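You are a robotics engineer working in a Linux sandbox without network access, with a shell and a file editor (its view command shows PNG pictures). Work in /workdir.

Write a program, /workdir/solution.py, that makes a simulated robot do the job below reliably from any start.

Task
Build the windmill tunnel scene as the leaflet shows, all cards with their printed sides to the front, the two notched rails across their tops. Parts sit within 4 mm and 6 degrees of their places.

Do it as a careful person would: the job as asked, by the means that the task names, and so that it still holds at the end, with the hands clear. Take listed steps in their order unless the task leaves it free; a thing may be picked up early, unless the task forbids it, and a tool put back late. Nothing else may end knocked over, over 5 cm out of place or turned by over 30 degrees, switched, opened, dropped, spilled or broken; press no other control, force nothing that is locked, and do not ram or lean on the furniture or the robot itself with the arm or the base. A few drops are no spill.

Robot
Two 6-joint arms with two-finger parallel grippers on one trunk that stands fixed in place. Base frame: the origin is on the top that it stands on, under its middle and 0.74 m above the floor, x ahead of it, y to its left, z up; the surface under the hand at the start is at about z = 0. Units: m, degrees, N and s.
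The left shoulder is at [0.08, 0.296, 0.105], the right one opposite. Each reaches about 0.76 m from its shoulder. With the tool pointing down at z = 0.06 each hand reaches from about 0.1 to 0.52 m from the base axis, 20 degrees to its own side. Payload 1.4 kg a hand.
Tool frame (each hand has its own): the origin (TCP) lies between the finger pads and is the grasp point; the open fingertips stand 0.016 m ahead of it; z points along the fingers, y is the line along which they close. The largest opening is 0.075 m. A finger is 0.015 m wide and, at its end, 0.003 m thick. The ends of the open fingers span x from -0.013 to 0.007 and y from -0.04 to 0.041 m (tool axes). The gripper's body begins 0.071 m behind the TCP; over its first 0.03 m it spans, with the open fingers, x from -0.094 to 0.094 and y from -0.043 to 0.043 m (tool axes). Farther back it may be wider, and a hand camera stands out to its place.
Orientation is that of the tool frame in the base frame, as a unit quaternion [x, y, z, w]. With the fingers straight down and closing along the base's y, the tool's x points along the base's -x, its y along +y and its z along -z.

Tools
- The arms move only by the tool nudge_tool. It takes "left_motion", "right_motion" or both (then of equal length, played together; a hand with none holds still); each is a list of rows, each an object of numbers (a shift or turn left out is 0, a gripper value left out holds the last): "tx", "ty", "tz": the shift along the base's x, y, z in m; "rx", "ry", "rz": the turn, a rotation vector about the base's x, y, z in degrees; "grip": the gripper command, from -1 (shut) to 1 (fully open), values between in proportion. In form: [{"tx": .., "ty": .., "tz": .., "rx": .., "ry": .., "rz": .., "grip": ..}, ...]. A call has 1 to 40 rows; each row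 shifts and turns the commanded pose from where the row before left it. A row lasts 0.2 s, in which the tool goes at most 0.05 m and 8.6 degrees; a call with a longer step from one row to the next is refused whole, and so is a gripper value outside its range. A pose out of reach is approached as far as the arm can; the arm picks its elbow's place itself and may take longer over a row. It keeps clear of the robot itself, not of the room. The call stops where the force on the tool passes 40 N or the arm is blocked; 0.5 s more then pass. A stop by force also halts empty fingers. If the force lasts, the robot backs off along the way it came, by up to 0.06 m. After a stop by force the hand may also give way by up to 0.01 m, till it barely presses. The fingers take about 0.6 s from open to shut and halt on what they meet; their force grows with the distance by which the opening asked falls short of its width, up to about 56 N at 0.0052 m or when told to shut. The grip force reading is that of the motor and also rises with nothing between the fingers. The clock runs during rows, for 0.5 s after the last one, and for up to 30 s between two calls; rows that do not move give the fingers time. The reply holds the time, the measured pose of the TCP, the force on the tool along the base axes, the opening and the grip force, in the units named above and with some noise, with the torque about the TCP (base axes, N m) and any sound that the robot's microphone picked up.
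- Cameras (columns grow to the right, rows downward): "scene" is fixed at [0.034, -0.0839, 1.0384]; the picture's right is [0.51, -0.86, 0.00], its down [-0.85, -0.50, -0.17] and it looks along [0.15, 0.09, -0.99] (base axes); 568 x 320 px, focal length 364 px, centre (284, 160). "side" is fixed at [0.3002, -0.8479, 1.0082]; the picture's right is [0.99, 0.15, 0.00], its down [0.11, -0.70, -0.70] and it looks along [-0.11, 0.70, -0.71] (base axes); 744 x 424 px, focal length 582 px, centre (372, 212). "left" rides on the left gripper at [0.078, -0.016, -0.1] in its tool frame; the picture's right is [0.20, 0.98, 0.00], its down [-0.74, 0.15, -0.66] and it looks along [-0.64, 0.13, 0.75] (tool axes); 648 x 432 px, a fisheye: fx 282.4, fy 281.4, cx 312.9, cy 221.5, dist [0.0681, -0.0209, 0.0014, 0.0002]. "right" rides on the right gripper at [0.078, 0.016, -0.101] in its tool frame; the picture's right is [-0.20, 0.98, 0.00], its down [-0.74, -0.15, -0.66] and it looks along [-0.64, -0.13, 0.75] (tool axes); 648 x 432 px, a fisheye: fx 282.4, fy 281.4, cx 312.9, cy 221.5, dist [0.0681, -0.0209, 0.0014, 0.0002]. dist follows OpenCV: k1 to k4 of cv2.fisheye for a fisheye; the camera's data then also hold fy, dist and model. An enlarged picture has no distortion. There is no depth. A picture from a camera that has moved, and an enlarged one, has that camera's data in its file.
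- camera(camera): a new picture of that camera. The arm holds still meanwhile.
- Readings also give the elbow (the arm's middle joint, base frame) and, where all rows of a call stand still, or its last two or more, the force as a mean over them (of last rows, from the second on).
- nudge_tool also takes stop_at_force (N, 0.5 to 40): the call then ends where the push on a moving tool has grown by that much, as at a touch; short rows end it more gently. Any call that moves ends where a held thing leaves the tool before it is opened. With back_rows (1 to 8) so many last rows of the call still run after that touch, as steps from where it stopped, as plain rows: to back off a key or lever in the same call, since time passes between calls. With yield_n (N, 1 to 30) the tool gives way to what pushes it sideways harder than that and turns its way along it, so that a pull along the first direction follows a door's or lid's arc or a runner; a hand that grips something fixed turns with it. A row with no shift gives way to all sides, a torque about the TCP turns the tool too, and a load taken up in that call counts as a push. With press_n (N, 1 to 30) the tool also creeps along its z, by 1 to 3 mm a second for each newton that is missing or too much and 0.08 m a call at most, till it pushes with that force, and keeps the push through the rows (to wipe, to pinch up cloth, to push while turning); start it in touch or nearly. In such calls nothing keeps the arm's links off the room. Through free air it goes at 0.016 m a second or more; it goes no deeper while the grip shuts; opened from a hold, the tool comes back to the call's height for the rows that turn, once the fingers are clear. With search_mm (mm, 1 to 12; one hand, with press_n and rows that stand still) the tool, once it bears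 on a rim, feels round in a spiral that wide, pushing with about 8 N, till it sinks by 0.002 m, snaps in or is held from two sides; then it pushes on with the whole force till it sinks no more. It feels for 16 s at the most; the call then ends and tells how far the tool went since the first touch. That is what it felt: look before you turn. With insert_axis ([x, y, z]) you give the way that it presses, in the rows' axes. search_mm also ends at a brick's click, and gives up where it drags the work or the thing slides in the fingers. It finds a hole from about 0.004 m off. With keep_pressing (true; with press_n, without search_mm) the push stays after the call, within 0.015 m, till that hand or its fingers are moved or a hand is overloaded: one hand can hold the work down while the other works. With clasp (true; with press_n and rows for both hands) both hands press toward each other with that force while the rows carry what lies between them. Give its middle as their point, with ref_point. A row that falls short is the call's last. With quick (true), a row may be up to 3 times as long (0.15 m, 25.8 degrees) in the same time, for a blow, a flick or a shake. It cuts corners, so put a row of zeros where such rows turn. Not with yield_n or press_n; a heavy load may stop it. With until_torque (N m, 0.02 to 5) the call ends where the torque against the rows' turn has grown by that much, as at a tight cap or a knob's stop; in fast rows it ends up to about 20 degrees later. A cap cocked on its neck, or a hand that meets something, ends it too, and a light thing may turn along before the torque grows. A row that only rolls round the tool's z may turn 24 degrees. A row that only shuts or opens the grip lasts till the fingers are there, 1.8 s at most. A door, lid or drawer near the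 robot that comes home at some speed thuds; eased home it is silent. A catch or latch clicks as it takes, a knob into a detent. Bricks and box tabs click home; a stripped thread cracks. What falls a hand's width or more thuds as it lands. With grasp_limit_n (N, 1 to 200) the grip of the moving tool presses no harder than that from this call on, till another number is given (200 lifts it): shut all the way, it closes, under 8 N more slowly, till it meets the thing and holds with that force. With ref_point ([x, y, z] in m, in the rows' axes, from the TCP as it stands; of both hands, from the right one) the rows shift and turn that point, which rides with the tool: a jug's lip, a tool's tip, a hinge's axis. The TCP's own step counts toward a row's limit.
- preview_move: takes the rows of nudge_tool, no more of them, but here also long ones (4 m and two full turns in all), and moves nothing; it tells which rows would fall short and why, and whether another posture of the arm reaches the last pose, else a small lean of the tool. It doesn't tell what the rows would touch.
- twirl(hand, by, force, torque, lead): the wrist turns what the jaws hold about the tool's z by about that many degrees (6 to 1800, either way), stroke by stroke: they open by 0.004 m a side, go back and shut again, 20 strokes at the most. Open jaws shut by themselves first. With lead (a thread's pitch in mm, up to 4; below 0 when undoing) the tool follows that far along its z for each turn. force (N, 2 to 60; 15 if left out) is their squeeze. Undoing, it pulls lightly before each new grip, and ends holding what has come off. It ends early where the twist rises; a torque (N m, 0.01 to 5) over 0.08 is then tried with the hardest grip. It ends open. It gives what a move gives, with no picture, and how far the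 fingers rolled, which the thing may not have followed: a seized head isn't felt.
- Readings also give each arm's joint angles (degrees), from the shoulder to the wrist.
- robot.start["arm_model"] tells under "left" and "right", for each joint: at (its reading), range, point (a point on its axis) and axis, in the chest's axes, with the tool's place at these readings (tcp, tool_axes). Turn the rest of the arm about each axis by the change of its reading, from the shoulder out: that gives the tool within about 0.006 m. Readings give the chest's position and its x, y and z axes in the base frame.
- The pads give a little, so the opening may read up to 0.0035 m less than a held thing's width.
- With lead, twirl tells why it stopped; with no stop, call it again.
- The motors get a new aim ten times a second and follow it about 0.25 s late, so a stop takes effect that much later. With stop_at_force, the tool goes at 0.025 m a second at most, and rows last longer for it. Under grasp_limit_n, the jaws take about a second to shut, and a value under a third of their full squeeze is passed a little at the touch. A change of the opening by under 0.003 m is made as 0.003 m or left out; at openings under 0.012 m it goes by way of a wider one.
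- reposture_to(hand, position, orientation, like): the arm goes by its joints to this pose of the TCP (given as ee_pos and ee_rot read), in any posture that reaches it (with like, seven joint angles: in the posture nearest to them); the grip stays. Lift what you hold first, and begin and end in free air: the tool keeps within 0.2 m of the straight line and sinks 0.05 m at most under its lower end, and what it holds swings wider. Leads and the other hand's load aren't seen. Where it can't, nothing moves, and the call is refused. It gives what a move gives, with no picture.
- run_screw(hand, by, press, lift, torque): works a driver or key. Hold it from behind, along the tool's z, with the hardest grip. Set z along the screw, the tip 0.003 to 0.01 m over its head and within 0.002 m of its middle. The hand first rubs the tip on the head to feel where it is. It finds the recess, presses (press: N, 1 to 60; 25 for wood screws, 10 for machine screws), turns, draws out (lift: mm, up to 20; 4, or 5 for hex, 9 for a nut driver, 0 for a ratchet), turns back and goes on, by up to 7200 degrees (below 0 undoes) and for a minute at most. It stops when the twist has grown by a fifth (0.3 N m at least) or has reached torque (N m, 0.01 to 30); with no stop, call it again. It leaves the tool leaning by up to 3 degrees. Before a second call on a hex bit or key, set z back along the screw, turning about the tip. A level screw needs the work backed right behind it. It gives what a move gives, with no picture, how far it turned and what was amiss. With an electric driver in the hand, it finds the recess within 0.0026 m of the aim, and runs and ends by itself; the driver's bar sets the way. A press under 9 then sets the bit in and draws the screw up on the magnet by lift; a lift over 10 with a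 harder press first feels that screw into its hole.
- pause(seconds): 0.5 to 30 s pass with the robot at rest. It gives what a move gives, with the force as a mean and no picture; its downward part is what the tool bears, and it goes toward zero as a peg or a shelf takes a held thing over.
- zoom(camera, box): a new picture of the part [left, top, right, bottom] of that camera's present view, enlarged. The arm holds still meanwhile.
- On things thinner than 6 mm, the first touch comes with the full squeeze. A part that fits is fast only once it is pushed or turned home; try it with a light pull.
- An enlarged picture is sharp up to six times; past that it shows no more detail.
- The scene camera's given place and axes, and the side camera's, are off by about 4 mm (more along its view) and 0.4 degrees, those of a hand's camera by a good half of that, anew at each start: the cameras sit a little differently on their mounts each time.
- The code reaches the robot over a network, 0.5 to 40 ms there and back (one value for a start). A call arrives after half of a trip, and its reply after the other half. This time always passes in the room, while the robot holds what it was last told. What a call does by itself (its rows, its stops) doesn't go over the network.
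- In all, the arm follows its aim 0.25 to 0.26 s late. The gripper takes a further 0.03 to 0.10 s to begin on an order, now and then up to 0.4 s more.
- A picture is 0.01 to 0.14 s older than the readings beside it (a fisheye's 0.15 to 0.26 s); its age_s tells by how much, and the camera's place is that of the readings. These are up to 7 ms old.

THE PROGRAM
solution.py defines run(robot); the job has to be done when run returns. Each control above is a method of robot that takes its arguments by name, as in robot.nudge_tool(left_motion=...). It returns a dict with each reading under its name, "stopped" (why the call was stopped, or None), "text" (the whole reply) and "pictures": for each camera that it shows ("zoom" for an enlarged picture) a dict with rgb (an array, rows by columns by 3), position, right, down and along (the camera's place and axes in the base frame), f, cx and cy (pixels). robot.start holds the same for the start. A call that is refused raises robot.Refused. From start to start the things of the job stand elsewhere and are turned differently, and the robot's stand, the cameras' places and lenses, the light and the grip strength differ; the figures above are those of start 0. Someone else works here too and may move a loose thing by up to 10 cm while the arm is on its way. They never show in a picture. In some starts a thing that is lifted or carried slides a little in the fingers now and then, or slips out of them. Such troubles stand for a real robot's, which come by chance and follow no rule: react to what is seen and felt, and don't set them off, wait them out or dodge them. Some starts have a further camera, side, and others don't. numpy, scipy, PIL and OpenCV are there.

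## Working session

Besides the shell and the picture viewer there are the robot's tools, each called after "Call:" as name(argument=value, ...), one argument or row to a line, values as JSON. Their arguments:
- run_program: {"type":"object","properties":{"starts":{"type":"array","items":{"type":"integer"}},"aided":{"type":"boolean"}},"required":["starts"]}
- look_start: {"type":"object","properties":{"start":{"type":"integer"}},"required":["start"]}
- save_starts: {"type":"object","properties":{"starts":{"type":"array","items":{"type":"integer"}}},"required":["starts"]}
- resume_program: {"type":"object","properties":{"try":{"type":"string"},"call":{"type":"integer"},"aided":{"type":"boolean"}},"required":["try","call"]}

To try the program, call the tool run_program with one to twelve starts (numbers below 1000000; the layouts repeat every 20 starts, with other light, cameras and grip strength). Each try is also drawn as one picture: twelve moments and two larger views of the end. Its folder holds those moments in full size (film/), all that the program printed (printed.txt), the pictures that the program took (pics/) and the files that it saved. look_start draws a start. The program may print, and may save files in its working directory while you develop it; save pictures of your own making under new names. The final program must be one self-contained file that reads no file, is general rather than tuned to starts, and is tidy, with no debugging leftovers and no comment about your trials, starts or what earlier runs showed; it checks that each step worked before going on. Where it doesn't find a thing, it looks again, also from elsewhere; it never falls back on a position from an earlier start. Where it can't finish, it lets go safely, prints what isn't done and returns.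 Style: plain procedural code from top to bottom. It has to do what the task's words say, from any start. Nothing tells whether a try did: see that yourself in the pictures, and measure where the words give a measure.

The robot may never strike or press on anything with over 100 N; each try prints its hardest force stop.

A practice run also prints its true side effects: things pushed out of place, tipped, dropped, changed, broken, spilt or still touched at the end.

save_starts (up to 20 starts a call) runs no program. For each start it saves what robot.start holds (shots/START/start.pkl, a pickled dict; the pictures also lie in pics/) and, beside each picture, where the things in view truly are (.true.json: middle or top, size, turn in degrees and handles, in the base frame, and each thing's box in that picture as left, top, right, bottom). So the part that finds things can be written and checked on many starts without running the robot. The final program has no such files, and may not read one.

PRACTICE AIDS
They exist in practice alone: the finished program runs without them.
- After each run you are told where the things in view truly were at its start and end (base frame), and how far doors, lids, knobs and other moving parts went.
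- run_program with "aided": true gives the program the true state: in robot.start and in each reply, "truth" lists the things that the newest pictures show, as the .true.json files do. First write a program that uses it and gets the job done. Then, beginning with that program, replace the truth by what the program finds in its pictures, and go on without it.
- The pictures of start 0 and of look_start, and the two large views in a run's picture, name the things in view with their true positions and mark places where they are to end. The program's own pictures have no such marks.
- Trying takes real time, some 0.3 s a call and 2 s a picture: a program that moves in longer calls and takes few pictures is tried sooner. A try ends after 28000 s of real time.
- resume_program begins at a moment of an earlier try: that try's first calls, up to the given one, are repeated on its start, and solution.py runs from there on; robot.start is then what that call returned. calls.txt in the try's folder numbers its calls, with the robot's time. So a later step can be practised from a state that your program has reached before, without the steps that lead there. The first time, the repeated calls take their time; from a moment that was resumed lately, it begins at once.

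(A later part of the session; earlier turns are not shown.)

```bash
cd /workdir; cat src/e_move.py
```

```text
# ---------------------------------------------------------------- readings and moves

FULL = 75 * MM
FINGERTIPS = np.array([[-8 * MM, 0, TIP], [8 * MM, 0, TIP]])
STICTION = np.array([0.17, 0.55, 0.25, 0.1, 0.22, 0.15]) * DEG      # how far a joint stays behind its command
RAISED = np.array([0, -15, 85, 70, 90, 0]) * DEG                    # hand high, drawn in, pointing ahead and down
PARKED = RAISED + np.array([-85, 0, 0, 0, 0, 0]) * DEG              # the same, swung out to the arm's own side
OTHER = dict(left="right", right="left")


class Trouble(Exception):
    """A step did not work out."""


class Blocked(Trouble):
    """An arm could not get there."""


class Missing(Trouble):
    """A thing is not to be seen where it should be."""


def jacobian(arm, q, point):
    """How a point that rides with the tool, and the tool's turn, change with each joint: 6 x 6."""
    links = link_poses(arm, q)
    axes = np.array([T[:3, :3] @ a for T, a in zip(links, arm["axis"])])
    pivots = np.array([moved(T, p) for T, p in zip(links, arm["point"])])
    return np.vstack([np.cross(axes, point - pivots).T, axes.T])


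def take_readings(cell, reply):
    """The joint angles are coarsely rounded; the tool's place, which is read more finely, sharpens them."""
    for side, arm in cell["arms"].items():
        q = np.radians(reply[side + "_joint angles"])[JOINTS]
        place = forward(arm, q)[:3, 3]
        J = jacobian(arm, q, place)[:3]
        arm["read"] = q + J.T @ np.linalg.solve(J @ J.T + 0.2 ** 2 * np.eye(3), reply[side + "_ee_pos"] - place)
        arm["opening"] = reply[side + "_gripper_width"]
        if item := arm["held"]:
            item["T"] = tool_of(arm) @ arm["in_hand"]
            if arm["opening"] < 0.3 * thickness_of(item):
                arm["held"] = None
                follow_fall(cell, item)
                raise Trouble("the %s has slipped out of the hand" % item["name"])


def thickness_of(item):
    return 2 * item["shape"]["high"][:2].min()


def other_arm(cell, arm):
    return cell["arms"][OTHER[arm["side"]]]


def rows_through(poses):
    steps = np.c_[np.diff(poses[:, :3, 3], axis=0), rotvec(poses[1:] @ inv(poses[:-1])) / DEG]
    return [dict(zip(("tx", "ty", "tz", "rx", "ry", "rz"), step)) for step in steps.tolist()]


def play(cell, arm, path, opening=None, pace=1.0):
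    """Commands the joints through these angles, in as many rows as the pace needs."""
    rows, q = [], arm["command"]
    for goal in np.clip(path, arm["limits"][:, 0] + 0.2 * DEG, arm["limits"][:, 1] - 0.2 * DEG):
        probe = forward(arm, np.linspace(q, goal, 9))
        need = max(np.linalg.norm(np.diff(probe[:, :3, 3], axis=0), axis=1).max() / 0.032,
                   np.linalg.norm(rotvec(inv(probe[:-1]) @ probe[1:]), axis=1).max() / (7 * DEG),
                   abs(goal - q).max() / 8 / (8 * DEG))
        rows += rows_through(forward(arm, np.linspace(q, goal, max(1, int(np.ceil(8 * need / pace))) + 1)))
        arm["trend"], q = np.clip(arm["trend"] + (goal - q) / STICTION, -1, 1), goal
    if opening is not None:
        rows[0]["grip"] = float(np.clip(2 * opening / FULL - 1, -1, 1))
    arm["command"] = q
    for i in range(0, len(rows), 40):
        reply = cell["robot"].nudge_tool(**{arm["side"] + "_motion": rows[i:i + 40]})
        cut_short = reply["stopped"] or "out of reach" in reply["text"]
        if cut_short:
            note("cut short:", reply["stopped"], [l for l in reply["text"].split("\n") if "reach" in l or "sound" in l or "hear" in l])
            arm["command"] = np.radians(reply[arm["side"] + "_joint angles"])[JOINTS]
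        log_play(arm, reply, len(rows), pace, cut_short)
        take_readings(cell, reply)
        if cut_short:
            return False
    return True


def allowed(cell, arm, q):
    """Whether the robot, which keeps a wide berth of its own body, would go to these readings."""
    rows = rows_through(forward(arm, np.vstack([np.linspace(arm["command"], np.r_[q[0], RAISED[1:5], q[5]], 12)[:-1],
                                                np.linspace(np.r_[q[0], RAISED[1:5], q[5]], q, 16)])))
    return "last pose" not in cell["robot"].preview_move(**{arm["side"] + "_motion": rows})["text"]


def set_grip(cell, arm, opening):
    for _ in range(3):
        play(cell, arm, [arm["command"]] * 3, opening)
        if opening == 0 or abs(arm["opening"] - opening) < 4 * MM:
            break


def miss_at(A, B, points):
    """How far the points of a tool at A are, at worst, from where they would be at B."""
    return np.linalg.norm(moved(A, points) - moved(B, points), axis=-1).max()


def correct(cell, arm, aim):
    """One short move that makes up for what the readings lack of the aim, and for the joints' stiction."""
    lack = joints_for(arm, aim) - arm["read"]
    if np.isnan(lack).any():
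        raise Trouble("out of the %s arm's reach" % arm["side"])
    slackness = np.clip(abs(lack) / (0.25 * DEG), 0, 1) * (np.sign(lack) - arm["trend"]) * STICTION
    return play(cell, arm, [arm["command"] + lack + 0.8 * slackness], pace=0.4)


def steer(cell, arm, goal, points, tolerance=1 * MM, weights=(1, 1, 1), step=4 * MM, rounds=8):
    """Creeps along the straight line to the goal. The miss at the points is weighed along the tool's axes."""
    start, lead = tool_of(arm), arm["command"] - arm["read"]
    n = max(1, int(np.ceil(miss_at(start, goal, points) / step)))
    usual_lag = max(15 * MM, 2.5 * DEG * np.linalg.norm(goal[:3, 3] - arm["point"][1]))
    for i in range(1, n + rounds + 1):
        off = moved(inv(goal) @ tool_of(arm), points) - points
        miss = np.linalg.norm(off * weights, axis=1).max()
        TRACE.append(off.mean(axis=0))
        if miss < tolerance or not correct(cell, arm, between(start, goal, min(1, i / n))):
            break
        if miss_at(forward(arm, arm["command"]), forward(arm, arm["read"] + lead), FINGERTIPS) > usual_lag:
            note("strained")
            play(cell, arm, [arm["read"] + lead])                   # something holds the hand back
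            break
    trace("steer", n)
    return miss


def press_down(cell, arm, start, goal, point, step=2.5 * MM, push=11 * MM):
    """Lowers the tool's point from start to goal, or till it meets something, and then stops pressing.

    Gives the height that remained."""
    height, behind = lambda T: moved(T, point)[2] - moved(goal, point)[2], 0.0
    lead = arm["command"] - arm["read"]
    for _ in range(int(height(start) / step) + 12):
        before = height(tool_of(arm))
        TRACE.append(moved(inv(goal) @ tool_of(arm), point) - point)
        if before < 0.5 * MM or behind > push:
            break
        asked = min(step, before + 0.5 * MM)
        aim = between(goal, start, np.clip((before - asked) / height(start), 0, 1))
        if not correct(cell, arm, shift(z=before - asked - height(aim)) @ aim):
            break
        behind = max(0.0, behind + asked - 1.4 * (before - height(tool_of(arm))))
    left = height(tool_of(arm))
    play(cell, arm, [arm["read"] + lead], pace=0.4)
    TRACE.append(moved(inv(goal) @ tool_of(arm), point) - point)
    trace("press", behind)
    return left


# ---------------------------------------------------------------- clearance and paths

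LIMB = 45 * MM                          # the radius of upper arm and forearm
# The gaps that a path keeps to all things, the widest that can be had: to work among the parts, and to look at them.
CLOSE, WIDE = np.array([14, 8.4, 5.5]) * MM, np.array([25, 15]) * MM


def lattice(low, high, step):
    axes = [np.linspace(a, b, int(np.ceil((b - a) / step)) + 1) for a, b in zip(low, high)]
    grid = np.stack(np.meshgrid(*axes, indexing="ij"), axis=-1).reshape(-1, 3)
    return grid[((grid == low) | (grid == high)).any(axis=1)]


def hand_balls(arm, opening):
    """Balls (x, y, z, radius) that cover the hand, in the tool frame."""
    balls = [(x, s * (opening / 2 + thick), TIP - d, 0) for d, thick, far in FINGER for s in (-1, 1)
             for x in np.linspace(far, 7 * MM, 2 + int((7 * MM - far) / 0.016))]
    balls += [(*p, 0.006) for p in lattice((-0.094, -0.041, -0.091), (0.001, 0.041, -0.079), 0.021)]
    balls += [(-0.044, 0, z, 0.036) for z in (-0.115, -0.14, -0.17, -0.2)] + [(-0.087, 0, -0.11, 0.02)]
    eye = arm["eye"][:3, 3]
    balls += [(*(eye + (0.008, 0, -0.009)), 0.021)] + [(x, eye[1], -0.117, 0.009) for x in np.arange(0, 0.07, 0.016)]
    return np.array(balls)


def limb_poses(arm, q):
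    real = real_joints(arm, q)
    return link_poses(arm, np.where(np.isnan(real).any(axis=-1, keepdims=True), q, real))


def box_of(item):
    return item["T"], item["shape"]["low"], item["shape"]["high"]


def box_distance(T, low, high, points):
    d = abs((points - T[:3, 3]) @ T[:3, :3] - (low + high) / 2) - (high - low) / 2
    return np.sqrt((np.maximum(d, 0) ** 2).sum(axis=-1)) + np.minimum(d.max(axis=-1), 0)


def body_of(arm):
    """Convex pieces (pose, corners) that cover the arm and its hand; the hand's come first."""
    T, links, eye = tool_of(arm), limb_poses(arm, arm["read"]), arm["eye"][:3, 3]
    return ([(T, corners) for corners in hand_hulls(arm["opening"])]
            + [(T, box_corners((-0.095, -0.04, -0.28), (-0.005, 0.04, -0.09))),
               (T, box_corners(eye - (0.09, 0.018, 0.028), eye + (0.028, 0.018, 0.012)))]
            + [(links[i], box_corners(arm["point"][i] - LIMB, arm["point"][i + 1] + LIMB)) for i in (1, 2)])


def obstacles(cell, arm, skip=()):
    """Boxes (pose, low corner, high corner) to keep away from: the room, the things and the other hand."""
    boxes = list(cell["room"].values())
    held = arm["held"]["name"] if arm["held"] else None
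    boxes += [box_of(t) for name, t in cell["things"].items() if name not in skip and name != held]
    return boxes + [(T, c.min(axis=0), c.max(axis=0)) for T, c in body_of(other_arm(cell, arm))]


def clearance(cell, arm, q, opening, load=None, skip=(), floor=0.0):
    """For each row of readings q, the least gap of arm and load (its points in the tool frame) to anything."""
    q = np.atleast_2d(np.nan_to_num(q))
    T, links, balls = tool_at(arm, q), limb_poses(arm, q), hand_balls(arm, opening)
    if load is not None:
        balls = np.vstack([balls, np.c_[load, np.zeros(len(load))]])
    hand = moved(T, balls[:, :3])
    upper, fore = [moved(links[i], np.linspace(arm["point"][i], arm["point"][i + 1], 7)) for i in (1, 2)]
    points, radius = np.concatenate([hand, fore], axis=1), np.r_[balls[:, 3], [LIMB] * 7]
    gap = np.minimum((points[..., 2] - radius).min(axis=1) - floor, 0.06)
    for pose, low, high in obstacles(cell, arm, skip):
        near = (box_distance(pose, low, high, points[:, ::9]) - radius[::9]).min(axis=1) < gap + 0.08
        if near.any():
            gap[near] = np.minimum(gap[near], (box_distance(pose, low, high, points[near]) - radius).min(axis=1))
    own = np.concatenate([upper[:, :5], np.tile([*arm["point"][0][:2], 0.04], (len(q), 1, 1))], axis=1)
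    apart = np.linalg.norm(hand[:, ::2, None] - own[:, None], axis=-1) - ([LIMB] * 5 + [0.05]) - balls[::2, 3, None]
    apart = apart.min(axis=(1, 2))
    # The robot's own check often forbids the last 25 mm to its body, so they count as a very small gap.
    return np.minimum(gap, np.maximum(apart - 25 * MM, np.minimum(apart, 2 * MM + apart / 10)))


def load_of(arm):
    """Points over the held thing, in the tool frame."""
    if not arm["held"]:
        return None
    shape = arm["held"]["shape"]
    return moved(arm["in_hand"], lattice(shape["low"], shape["high"], 0.017))


def leaning(arm, T, pivot, margin=3 * DEG):
    """Readings for pose T, leaned outward about the pivot as little as the joints need; or None."""
    out = unit((T[:3, 3] - arm["point"][0]) * (1, 1, 0))
    q = joints_for(arm, turn(np.cross(out, Z), np.arange(0, 70, 1.5) * DEG, pivot) @ T)
    good = slack(arm, q) > margin
    return q[good.argmax()] if good.any() else None


def ways_up(cell, arm, q, opening, load, margin):
    """Short free paths from q, mostly upward; each is a list of readings."""
    T = tool_at(arm, q)
    low = moved(T, np.vstack([[0, 0, TIP]] + ([] if load is None else [load.mean(axis=0)])))[-1]
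    if load is not None:
        low[2] = moved(T, load)[:, 2].min()
    inward, across = unit((arm["point"][0] - low) * (1, 1, 0)), unit(T[:3, 1] * (1, 1, 0))
    back = unit(-T[:3, 2] * (1, 1, 0))
    ways, here = [[q]], clearance(cell, arm, q, opening, load)[0]
    for drift in (0 * Z, 0.25 * across, -0.25 * across, 0.7 * inward, across, -across, back, 3 * back):
        way = [q]
        for s in np.arange(1, 11) * 0.02:
            d = unit(Z + drift) * s
            step = leaning(arm, shift(*d) @ T, low + d, min(3 * DEG, slack(arm, q)))
            if step is None or abs(step - way[-1]).max() > 25 * DEG:
                break
            way.append(step)
        if len(way) > 1:
            half = np.array([(np.add(a, b) / 2, b) for a, b in zip(way, way[1:])]).reshape(-1, 6)
            gaps = clearance(cell, arm, half, opening, load).reshape(-1, 2).min(axis=1)
            free = np.r_[gaps > min(margin, here - 1.5 * MM), False].argmin()
            ways += [way[:n + 1] for n in range(1, free + 1) if n % 2 or n == free]
    return ways


def find_path(cell, arm, start, goal, opening, load, gaps):
    """Readings from start to goal: up, across in a straight line of the joints, and down; or None."""
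    cost = lambda a, b: np.linalg.norm((a - b) * (1, 1, 1, 0.5, 0.4, 0.2))
    length = lambda way: sum(cost(a, b) for a, b in zip(way, way[1:]))

    def free(a, b, gap):
        n = 2 + int(cost(a, b) / (1.6 * DEG))
        line = np.linspace(a, b, n)
        coarse_to_fine = line[n // 2:][::7], line[::4], line
        return all(clearance(cell, arm, part, opening, load).min() > gap for part in coarse_to_fine)

    if free(start, goal, gaps[0]):
        return [goal]
    ups, downs = [ways_up(cell, arm, q, opening, load, 0.7 * gaps[0]) for q in (start, goal)]
    for gap in gaps:
        ends = [[w for w, c in zip(ways, clearance(cell, arm, [w[-1] for w in ways], opening, load)) if c > gap]
                for ways in (ups, downs)]
        pairs = sorted(((u, d) for u in ends[0] for d in ends[1]),
                       key=lambda p: 0.5 * (length(p[0]) + length(p[1])) + cost(p[0][-1], p[1][-1]))
        for u, d in pairs[:60] + pairs[60::9]:
            if free(u[-1], d[-1], gap):
                return u[1:] + [u[-1]] + d[::-1]
        for u, d in pairs[::max(1, len(pairs) // 12)]:
            for azimuth in (u[-1][0], (u[-1][0] + d[-1][0]) / 2, d[-1][0]):
                via = np.r_[azimuth, RAISED[1:5], (u[-1][5] + d[-1][5]) / 2]
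                if free(u[-1], via, gap) and free(via, d[-1], gap):
                    return u[1:] + [u[-1], via] + d[::-1]
    return None


def align(cell, arm, q):
    """Rows are steps from the commanded pose, which the robot may have cut short. This sets it outright, close by."""
    T = forward(arm, q)
    try:
        reply = cell["robot"].reposture_to(hand=arm["side"], position=T[:3, 3].tolist(),
                                           orientation=Rotation.from_matrix(T[:3, :3]).as_quat().tolist(),
                                           like=np.insert(q / DEG, 2, 0).tolist())
    except cell["robot"].Refused:
        return note("align refused")
    arm["command"] = q
    take_readings(cell, reply)


def travel(cell, arm, goal, opening=None, gaps=CLOSE):
    """Goes to these readings along a free path."""
    for _ in range(3):
        wide = arm["opening"] if opening is None else max(opening, arm["opening"])
        path = find_path(cell, arm, arm["read"], goal, wide, load_of(arm), gaps)
        if path is None:
            raise Blocked("no free path for the %s arm" % arm["side"])
        arrived = play(cell, arm, path + [goal], opening, 0.7 if arm["held"] else 1.0)
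        if not arrived or miss_at(forward(arm, goal), forward(arm, arm["read"]), np.outer([TIP, -0.2], Z)) > 14 * MM:
            note("align", arrived, (goal - arm["read"]) / DEG)
            align(cell, arm, goal if arrived else arm["read"])
        if arrived:
            return
    raise Blocked("the %s arm is blocked" % arm["side"])


def park(cell):
    for arm in sorted(cell["arms"].values(), key=lambda arm: arm["held"] is not None):
        if abs(arm["read"] - PARKED).max() > 5 * DEG:
            travel(cell, arm, PARKED)


def make_cell(robot):
    start = robot.start
    cell = dict(robot=robot, things=make_kit(), arms={side: make_arm(start, side) for side in OTHER},
                scene=make_view(start["pictures"]["scene"]),
                room=dict(mast=(np.eye(4), np.array([-0.2, -0.05, 0]), np.array([0.05, 0.05, 0.8]))))
    for side, arm in cell["arms"].items():
        picture = start["pictures"][side]
        eye = frame([picture["right"], picture["down"], picture["along"]], picture["position"])
        mount = inv(forward(arm, arm["command"])) @ eye
        arm.update(mount=mount, eye=mount, lens=picture, error=np.zeros(6), shift=np.eye(4), held=None,
                   trend=np.zeros(6), sights=[], first=np.array(start[side + "_ee_pos"]))
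        arm["first reading"] = arm["command"]
    take_readings(cell, start)
    return cell


# ---------------------------------------------------------------- taking pictures

def hand_picture(cell, arm, points):
    """An enlarged hand camera picture round these points, placed where the camera is believed to be."""
    lens = arm["lens"]
    c = moved(inv(tool_of(arm) @ arm["eye"]), points)
    flat = np.clip(c[:, :2] / np.maximum(c[:, 2:], 0.02), -0.95, 0.95)
    middle, half = (flat.min(axis=0) + flat.max(axis=0)) / 2, np.maximum(np.ptp(flat, axis=0) / 2, 0.22)
    radius = np.linalg.norm(corners := np.array([middle - half, middle + half]), axis=1, keepdims=True) + 1e-9
    angle = np.arctan(radius)
    bent = angle * (1 + sum(k * angle ** (2 * i + 2) for i, k in enumerate(lens["dist"])))
    uv = corners / radius * bent * (lens["f"], lens["fy"]) + (lens["cx"], lens["cy"])
    uv = np.clip(uv, 0, lens["rgb"].shape[1::-1])
    reply = cell["robot"].zoom(camera=arm["side"], box=uv.ravel().round(1).tolist())
    view = make_view(reply["pictures"]["zoom"])
    view["T"] = tool_of(arm) @ arm["eye"]
    log(cell, "hand", reply, side=arm["side"], box=uv)
    return view


def scene_picture(cell, points, scale=3):
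    """The scene camera's view round these points, pieced together from enlarged pictures."""
    whole = cell["scene"]
    outline = np.clip(project(whole, np.asarray(points)), 0, whole["size"])
    low, size, hull = outline.min(axis=0), np.ptp(outline, axis=0), cv2.convexHull(np.float32(outline))
    centre, tile = (whole["centre"] + 0.5 - low) * scale, whole["size"] / scale
    rgb = np.full((*np.int32(size * scale)[::-1], 3), 128, np.uint8)
    xs, ys = [np.linspace(0, max(s - t, 0), int(np.ceil(s / (t - 2)))) for s, t in zip(size, tile)]
    for corner in [np.minimum(low + (x, y), whole["size"] - tile) for x in xs for y in ys]:
        if cv2.intersectConvexConvex(hull, np.float32(corner + tile * [[0, 0], [1, 0], [1, 1], [0, 1]]))[0] > 0:
            reply = cell["robot"].zoom(camera="scene", box=np.r_[corner, corner + tile].tolist())
            part = reply["pictures"]["zoom"]
            k = scale * whole["f"] / part["f"]
            M = np.c_[k * np.eye(2), centre - 0.5 - k * (np.array([part["cx"], part["cy"]]) - 0.5)]
            cv2.warpAffine(part["rgb"], M, rgb.shape[1::-1], rgb, cv2.INTER_CUBIC, cv2.BORDER_TRANSPARENT)
    picture = dict(part, rgb=rgb, f=scale * whole["f"], cx=centre[0], cy=centre[1])
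    log(cell, "scene", dict(reply, pictures=dict(zoom=picture)), T=whole["T"])
    return dict(make_view(picture), T=whole["T"])
```

```bash
cd /workdir; cat src/g_survey.py src/g_tune.py
```

```text
# ---------------------------------------------------------------- surveying the table

TABLE = np.array([[0.02, -0.30], [0.58, 0.46]])         # the stretch of table in which the kit is looked for
RIM = 140                                               # pixels that a plan has round this stretch


def plan_view(view, height):
    """The picture as it would look from straight above if all lay at this height: 1 mm a pixel, x to the right."""
    columns, rows = np.int32(np.round(np.ptp(TABLE, axis=0) / MM)) + 2 * RIM
    line = np.c_[TABLE[0, 0] + (np.arange(columns) - RIM) * MM, np.tile((TABLE[0, 1] - RIM * MM, height), (columns, 1))]
    uv = np.array([np.float32(project(view, line + row * MM * Y)) for row in range(rows)])
    return dict(tone=sample(view["tone"], uv), maps={})


def tint_marks(plan, item):
    """Points on the thing's top, and a picture, 0 to 1, of where the plan looks like that top."""
    shape = item["shape"]
    if item["kind"] != "rail":
        return shape["probes"], likeness(plan, shape["colour"]) if shape["colour"] else None
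    # A rail has nearly the table's colour, but shows as a narrow strip that is a little lighter and redder.
    strip = cv2.morphologyEx(plan["tone"][..., 0] + 2 * plan["tone"][..., 1], cv2.MORPH_TOPHAT, np.ones((17, 17)))
    ridge = np.linspace((-0.063, 0, RAIL_H), (0.063, 0, RAIL_H), 64)
    return ridge, np.minimum(strip / 0.12, 1) * likeness(plan, "wood")


def scan(view, group, count, possible):
    """The most promising distinct, possible poses for a group on the table, judged by its upper edges and colours."""
    marks, height = [], None
    for item in upright([dict(group[0], T=np.eye(4))] + group[1:]):
        rows, top = item["shape"]["pieces"], item["shape"]["high"][2]
        if height != (height := round(item["T"][2, 3] + top, 2)):
            plan = plan_view(view, height)
            edges = np.float32(edge_maps(plan, 4)[:, ::2, ::2])
        rows = rows[(rows[:, 2] > top - 1.5 * MM) & (abs(rows[:, 5]) < 0.1 * MM)]
        marks += [(p, edges, d) for p, d in zip(moved(item["T"], rows[:, :3]), rows[:, 3:6] @ item["T"][:3, :3].T)]
        if item["kind"] == "rail":                                  # edges that run on past its ends count against it
            beyond, against = RAIL_L / 2 + np.linspace(8, 40, 5) * MM, -edges
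            marks += [((x, y, top), against, X) for x in np.r_[-beyond, beyond] for y in (-RAIL_T / 2, RAIL_T / 2)]
        points, tint = tint_marks(plan, item)
        if len(points):
            tint = cv2.blur(tint, (3, 3))[None, ::2, ::2] * 0.5
            marks += [(p, tint, X) for p in moved(item["T"], points)]
    rim, peaks = RIM // 2, []
    rows, columns = np.array(edges.shape[1:]) - 2 * rim
    for yaw in np.arange(0, dict(light=1, rail=180).get(group[0]["kind"], 360), 3) * DEG:
        score, R = np.zeros((rows, columns), np.float32), turn(Z, yaw)[:2, :3]
        for point, maps, direction in marks:
            (i, j), (dx, dy) = rim + np.int32(np.round(R @ point / (2 * MM))), R @ direction
            score += maps[round(np.arctan2(dx, -dy) * 8 / np.pi) % len(maps), j:j + rows, i:i + columns]
        j, i = np.nonzero(score == cv2.dilate(score, np.ones((7, 7))))
        peaks += [(score[j[k], i[k]], on_table(*TABLE[0] + 2 * MM * np.array([i[k], j[k]]), yaw))
                  for k in np.argsort(-score[j, i])[:3 * count]]
    poses, ends = [], foot_of(group[0])
    for _, T in sorted(peaks, key=lambda peak: -peak[0]):
        if len(poses) < count and all(miss_at(T, other, ends) > 12 * MM for other in poses) and possible(T):
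            poses.append(T)
    return poses


def is_free(cell, item, others):
    """Whether the thing could stand there, clear of the others, of the room and of the arms' feet."""
    middle = (item["shape"]["low"] + item["shape"]["high"]) / 2
    inner = moved(item["T"], middle + (lattice(item["shape"]["low"], item["shape"]["high"], 0.01) - middle) * 0.6)
    boxes = [box_of(t) for t in others] + list(cell["room"].values())
    boxes += [(shift(*arm["point"][0]), np.array([-0.03, -0.04, -0.1]), np.array([0.03, 0.04, 0]))
              for arm in cell["arms"].values()]
    return all(box_distance(*box, inner).min() > 0 for box in boxes)


def is_known(item):
    return bool(item["T"][2, 3] > -0.1)


def is_rail_at(cell, rail, T):
    """Whether a hand camera, from the side, plainly sees the rail standing at about this pose."""
    rail.update(T=T, doubt=5 * MM, missed=2)
    for arm in nearest_arms(cell, rail):
        if not arm["held"] and go_watch(cell, arm, rail, 0.2, 0.3):
            found = match_group(cell, arm, hand_picture(cell, arm, corners_of(rail)), [rail])
            if found and found["quality"] > 0.62 and found["seen"][0] > 40:
                adopt([rail], found, 2.5 * MM)
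                rail["missed"] = 0
            park(cell)
            break
    return not rail["missed"]


def locate(cell, view, group, others, arms):
    """Looks for a group anywhere in the view, in which the other things and the arms' solids may hide some of it.

    Renews the group's poses, and gives whether it was found."""
    holder, solids = group[0], arms + [solid_of(t, 1 * MM) for t in others]
    possible = lambda T: is_free(cell, dict(holder, T=T), others)

    def fitted(T, starts):
        there = [dict(holder, T=T, doubt=2.5 * MM)] + group[1:]
        return fit_upright(cropped(view, np.vstack([corners_of(t) for t in upright(there)])), there, solids, starts)

    poses = [holder["T"]] * is_known(holder) + scan(view, group, 16 if holder["kind"] == "rail" else 8, possible)
    fits = [f for f in (fitted(T, 1) for T in poses) if f["seen"].sum() > 15 and possible(f["poses"][0])]
    note("  locate", holder["name"], sorted(("%.2f" % f["quality"] for f in fits), reverse=True)[:4])
    if not fits:
        return False
    if holder["kind"] == "rail":                                    # from above, many a straight edge looks like one
        fits = sorted((f for f in fits if f["quality"] > 0.56), key=lambda f: (0.4 - f["quality"]) * f["seen"].sum())
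        return any(is_rail_at(cell, holder, level(f["poses"][0])) for f in fits[:3])
    unmoved = lambda f: miss_at(f["poses"][0], holder["T"], foot_of(holder)) < 10 * MM
    found = fitted(max(fits, key=lambda f: f["quality"] + 0.05 * unmoved(f))["poses"][0], 5)
    debug_fit(view, found, holder["name"], found["quality"])
    if found["quality"] > 0.58:
        adopt(group, found, 5 * MM)
    return found["quality"] > 0.58


def find_leaflet(cell, view, things, solids):
    """The leaflet, greyer than the table, leans behind the kit. The arms keep in front of a wall on its foot."""
    x, y = np.meshgrid(np.arange(0.3, 0.6, 2 * MM), np.arange(-0.1, 0.3, 2 * MM), indexing="ij")
    points = np.stack([x, y, 0 * x], axis=-1)
    tone = sample(view["tone"], project(view, points))
    bare = shown(view, points.reshape(-1, 3), solids + [solid_of(t, 8 * MM) for t in things]).reshape(x.shape)
    paper = bare & (tone - np.median(tone[:50][bare[:50]], axis=0) < (0.15, -0.01, -0.08)).all(axis=-1)
    rows, far = x[paper.sum(axis=1) * 2 * MM > 0.1, 0], max(corners_of(t)[:, 0].max() for t in things)
    foot = max(far, rows[0] if len(rows) else far + 0.02)
    note("  leaflet", foot, far)
    cell["room"]["leaflet"] = (shift(foot) @ turn(Y, 30 * DEG), np.array([0, -1, 0]), np.array([0.2, 1, 0.35]))


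def search(cell, group, others):
    """Looks for a group with the hand cameras, at one stretch of the table after the other."""
    spots = [(0.2, 0.28, 0), (0.4, 0.28, 0), (0.33, 0.1, 0), (0.18, 0.08, 0), (0.18, -0.12, 0), (0.38, -0.12, 0)]
    for spot in sorted(np.array(spots), key=lambda spot: np.linalg.norm(spot - group[0]["T"][:3, 3])):
        options = [(arm, q) for arm in cell["arms"].values() if not arm["held"]
                   for q in postures_facing(cell, arm, spot, 0.3, 0.4, 40 * DEG)]
        for arm, q in sorted(options, key=lambda option: abs(option[1] - RAISED).max())[:1]:
            with suppress(Blocked):
                travel(cell, arm, q, 0, WIDE)
                view = hand_picture(cell, arm, spot + box_corners((-0.17, -0.17, 0), (0.17, 0.17, 0)))
                park(cell)
                if locate(cell, view, group, others, []):
                    return
    group[0]["missed"] += 1
    raise Missing("the %s can't be found" % group[0]["name"])


def survey(cell):
    """Finds all that stands on the table: with the scene camera or, where that fails or has misled, from close by."""
    park(cell)
    view = scene_picture(cell, box_corners((*TABLE[0], 0), (*TABLE[1], 0.1)))
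    arms = [solid(T, corners) for arm in cell["arms"].values() for T, corners in body_of(arm)]
    groups = [group_of(cell, t) for t in cell["things"].values()
              if not t["on"] and not holding(cell, t) and t["kind"] not in ("card", "title")]
    sure = [is_known(group[0]) and not group[0]["missed"] for group in groups]
    for i, group in enumerate(groups):
        others = [t for j, other in enumerate(groups) if j != i and sure[j] for t in other]
        if sure[i] and group[0]["kind"] != "rail":
            locate(cell, view, group, others, arms)
        elif not sure[i] and (group[0]["missed"] % 3 == 2 or not locate(cell, view, group, others, arms)):
            search(cell, group, others)
        sure[i] = True
    find_leaflet(cell, view, sum(groups, []), arms)
    surveyed(cell)


def view_rack(cell, group):
    """Looks at a full rack from one side. Gives the pose under its middle card, the view, and what may hide it."""
    card = group[-2]
    for arm in nearest_arms(cell, card):
        if go_watch(cell, arm, card):
            middle = level(card["T"])
            ground = moved(middle, box_corners((-0.09, -0.075, 0), (0.09, 0.075, 0)))
            view = hand_picture(cell, arm, np.vstack([corners_of(t) for t in group[-3:]] + [ground]))
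            solids = screens(cell, arm, group)
            park(cell)
            return middle, view, solids
    raise Blocked("no view of the %s" % group[0]["name"])


def read_cards(group, view):
    """Notes the colours of a rack's cards, and turns all that stands in it round if its print faces the other way."""
    side, printed = np.sign(moved(inv(group[-2]["T"]), view["T"][:3, 3])[0]), 0.0
    for card in group[-3:]:
        lines = [project(view, moved(card["T"], np.linspace(p - 0.034 * Y, p + 0.034 * Y, 30)))[None]
                 for p in (CARD_H * Z, side * CARD_T / 2 * X + (CARD_H - 8 * MM) * Z)]
        edge, face = [[np.median(sample(likeness(view, colour), uv)) for colour in ORDER] for uv in lines]
        card["tints"] = np.add(edge, face)
        note("  tints", (np.array(edge) * 10).round(), (np.array(face) * 10).round())
        printed += max(face[:-1]) - 0.6 * max(edge[:-1])            # cream is too like the plain backs to tell
    flip = turn(Z, np.pi * (side * printed > 0))
    for item in group[1:]:
        item.update(T=item["T"] @ flip, rest=item["rest"] @ flip)


def name_cards(cell):
    """Tells from close by which rack is the long one with the title card, and by their colours which card is which."""
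    things = cell["things"]
    groups = [group_of(cell, things[name]) for name in ("rack 2", "rack 1")]
    sights = [view_rack(cell, group) for group in groups]

    def fitted(group, middle, view, solids, yaws):
        poses = [middle @ turn(Z, yaw) @ shift(-group[-2]["rest"][0, 3]) for yaw in yaws]
        fits = (fit_upright(view, [dict(group[0], T=T)] + group[1:], solids) for T in poses)
        return dict(max(fits, key=evidence), view=view)

    evidence = lambda found: (found["match"] - 0.45) @ found["seen"]
    options = [[fitted(groups[0], *a, (0, np.pi)), fitted(groups[1], *b, (0,))] for a, b in (sights, sights[::-1])]
    note("  racks", [["%.0f %.2f" % (evidence(f), f["quality"]) for f in o] for o in options])
    for group, found in zip(groups, max(options, key=lambda option: sum(map(evidence, option)))):
        debug_fit(found["view"], found, group[0]["name"], found["quality"])
        adopt(group, found, 2.5 * MM)
        group[0]["missed"] = 0 if found["quality"] > 0.65 else group[0]["missed"] + 1
        read_cards(group, found["view"])
    if any(group[0]["missed"] for group in groups):
        raise Missing("a rack isn't where it was")
    cards = groups[0][-3:] + groups[1][-3:]
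    colours = linear_sum_assignment([card["tints"] for card in cards], maximize=True)[1]
    if any(card["tints"][i] < 0.5 for card, i in zip(cards, colours) if ORDER[i] != "cream"):
        raise Trouble("the cards' colours aren't plain")
    for card, i in zip(cards, colours):
        card.update(name=ORDER[i], shape=card_shape(ORDER[i]))
    cell["things"] = {t["name"]: t for t in things.values()}


# ---------------------------------------------------------------- calibration
# The joints' readings and the cameras' mounts are off by several degrees and millimetres. Pictures of the
# base from several postures of both arms tell by how much.

def solve_calibration(cell, guess):
    """Adjusts the base's pose, the joints' offsets and the camera mounts to the sights. Gives the worst misfit."""
    arms = list(cell["arms"].values())
    joints = np.array([0.6, 0.35, 0.8, 3, 1.6, 2.5]) * DEG
    spread = np.r_[9 * MM, 9 * MM, 0.7 * DEG, np.tile([*joints] + [2.2 * MM] * 3 + [0.25 * DEG] * 3 + [3 * MM] * 3, 2)]

    def move_of(arm, own):
        """The arm's shift that, in spite of the offsets, leaves the tool about where it was read at the start."""
        return arm["first"] + own[12:] - forward(arm, arm["first reading"] + own[:6])[:3, 3]

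    def misfits(z):
        x = z * spread
        base, rows = guess @ on_table(*x[:3]), []
        for arm, own in zip(arms, x[3:].reshape(2, 15)):
            if arm["sights"]:
                q, seen = map(np.array, zip(*arm["sights"]))
                eyes = shift(*move_of(arm, own)) @ forward(arm, q + own[:6]) @ arm["mount"] @ screw(own[6:12])
                D = inv(base) @ eyes @ seen
                rows.append(np.c_[D[:, :3, 3] / (0.8 * MM), rotvec(D) / (0.2 * DEG)])
        return np.vstack(rows)

    z = least_squares(lambda z: np.r_[misfits(z).ravel(), z], np.zeros(len(spread)), loss="soft_l1", f_scale=2.5).x
    x = z * spread
    for arm, own in zip(arms, x[3:].reshape(2, 15)):
        arm.update(error=own[:6], eye=arm["mount"] @ screw(own[6:12]), shift=shift(*move_of(arm, own)))
    cell["things"]["base"]["T"] = guess @ on_table(*x[:3])
    return abs(misfits(z)).max()


def lookouts(cell, arm, target, count):
    """Postures that have the target in view and differ from each other as much as they can."""
    q = postures_facing(cell, arm, target, 0.22, 0.28, 40 * DEG)
    if not len(q):
        return []
    chosen = [q[abs(q[:, 5]).argmin()]]
    while len(chosen) < min(count, len(q)):
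        apart = np.linalg.norm((q[:, None] - chosen) * (1, 1, 1, 1, 1, 0.6), axis=-1).min(axis=1)
        chosen.append(q[apart.argmax()])
    return chosen[:1] + sorted(chosen[1:], key=lambda q: q[5])


def calibrate(cell):
    base, poor = cell["things"]["base"], 0
    first, guess = base["T"], level(base["T"])
    base["T"] = guess
    for arm in cell["arms"].values():
        arm["sights"] = []
    for arm in cell["arms"].values():
        for q in lookouts(cell, arm, moved(base["T"], BASE_TOP * Z), 6):
            with suppress(Blocked):
                travel(cell, arm, q, 0, WIDE)
                view = hand_picture(cell, arm, moved(base["T"], box_corners((-0.13, -0.1, 0.02), (0.13, 0.1, 0.02))))
                wide = 1 / (1 + len(arm["sights"]))
                free = [freedom(base["T"], np.array([9, 9, 0]) * MM * wide, (0, 0, 2 * DEG * wide), [0]),
                        freedom(tool_of(arm), 7 * MM * wide, 2.6 * DEG * wide ** 0.7, [0])]
                found = fit(view, [base], free, screens(cell, arm, [base]), 12)
                debug_fit(view, found, "calibrate", found["match"][0])
                note("  sight %.2f" % found["match"][0])
                poor = 0 if found["match"][0] > 0.72 else poor + 1
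                if poor == 2:
                    raise Missing("the base isn't where it was")
                if not poor:
                    arm["sights"].append((arm["read"], inv(view["T"]) @ found["poses"][0]))
                    misfit = solve_calibration(cell, guess)
        travel(cell, arm, PARKED)
        if len(arm["sights"]) < 4 or misfit > 7:
            raise Trouble("the %s arm's pictures of the base don't agree" % arm["side"])
        note(arm["side"], len(arm["sights"]), "misfit %.1f" % misfit, arm["error"] / DEG, (inv(arm["mount"]) @ arm["eye"])[:3, 3] / MM, (base["T"] - guess)[:2, 3] / MM)
    cell["scene"]["T"] = base["T"] @ inv(first) @ cell["scene"]["T"]
```

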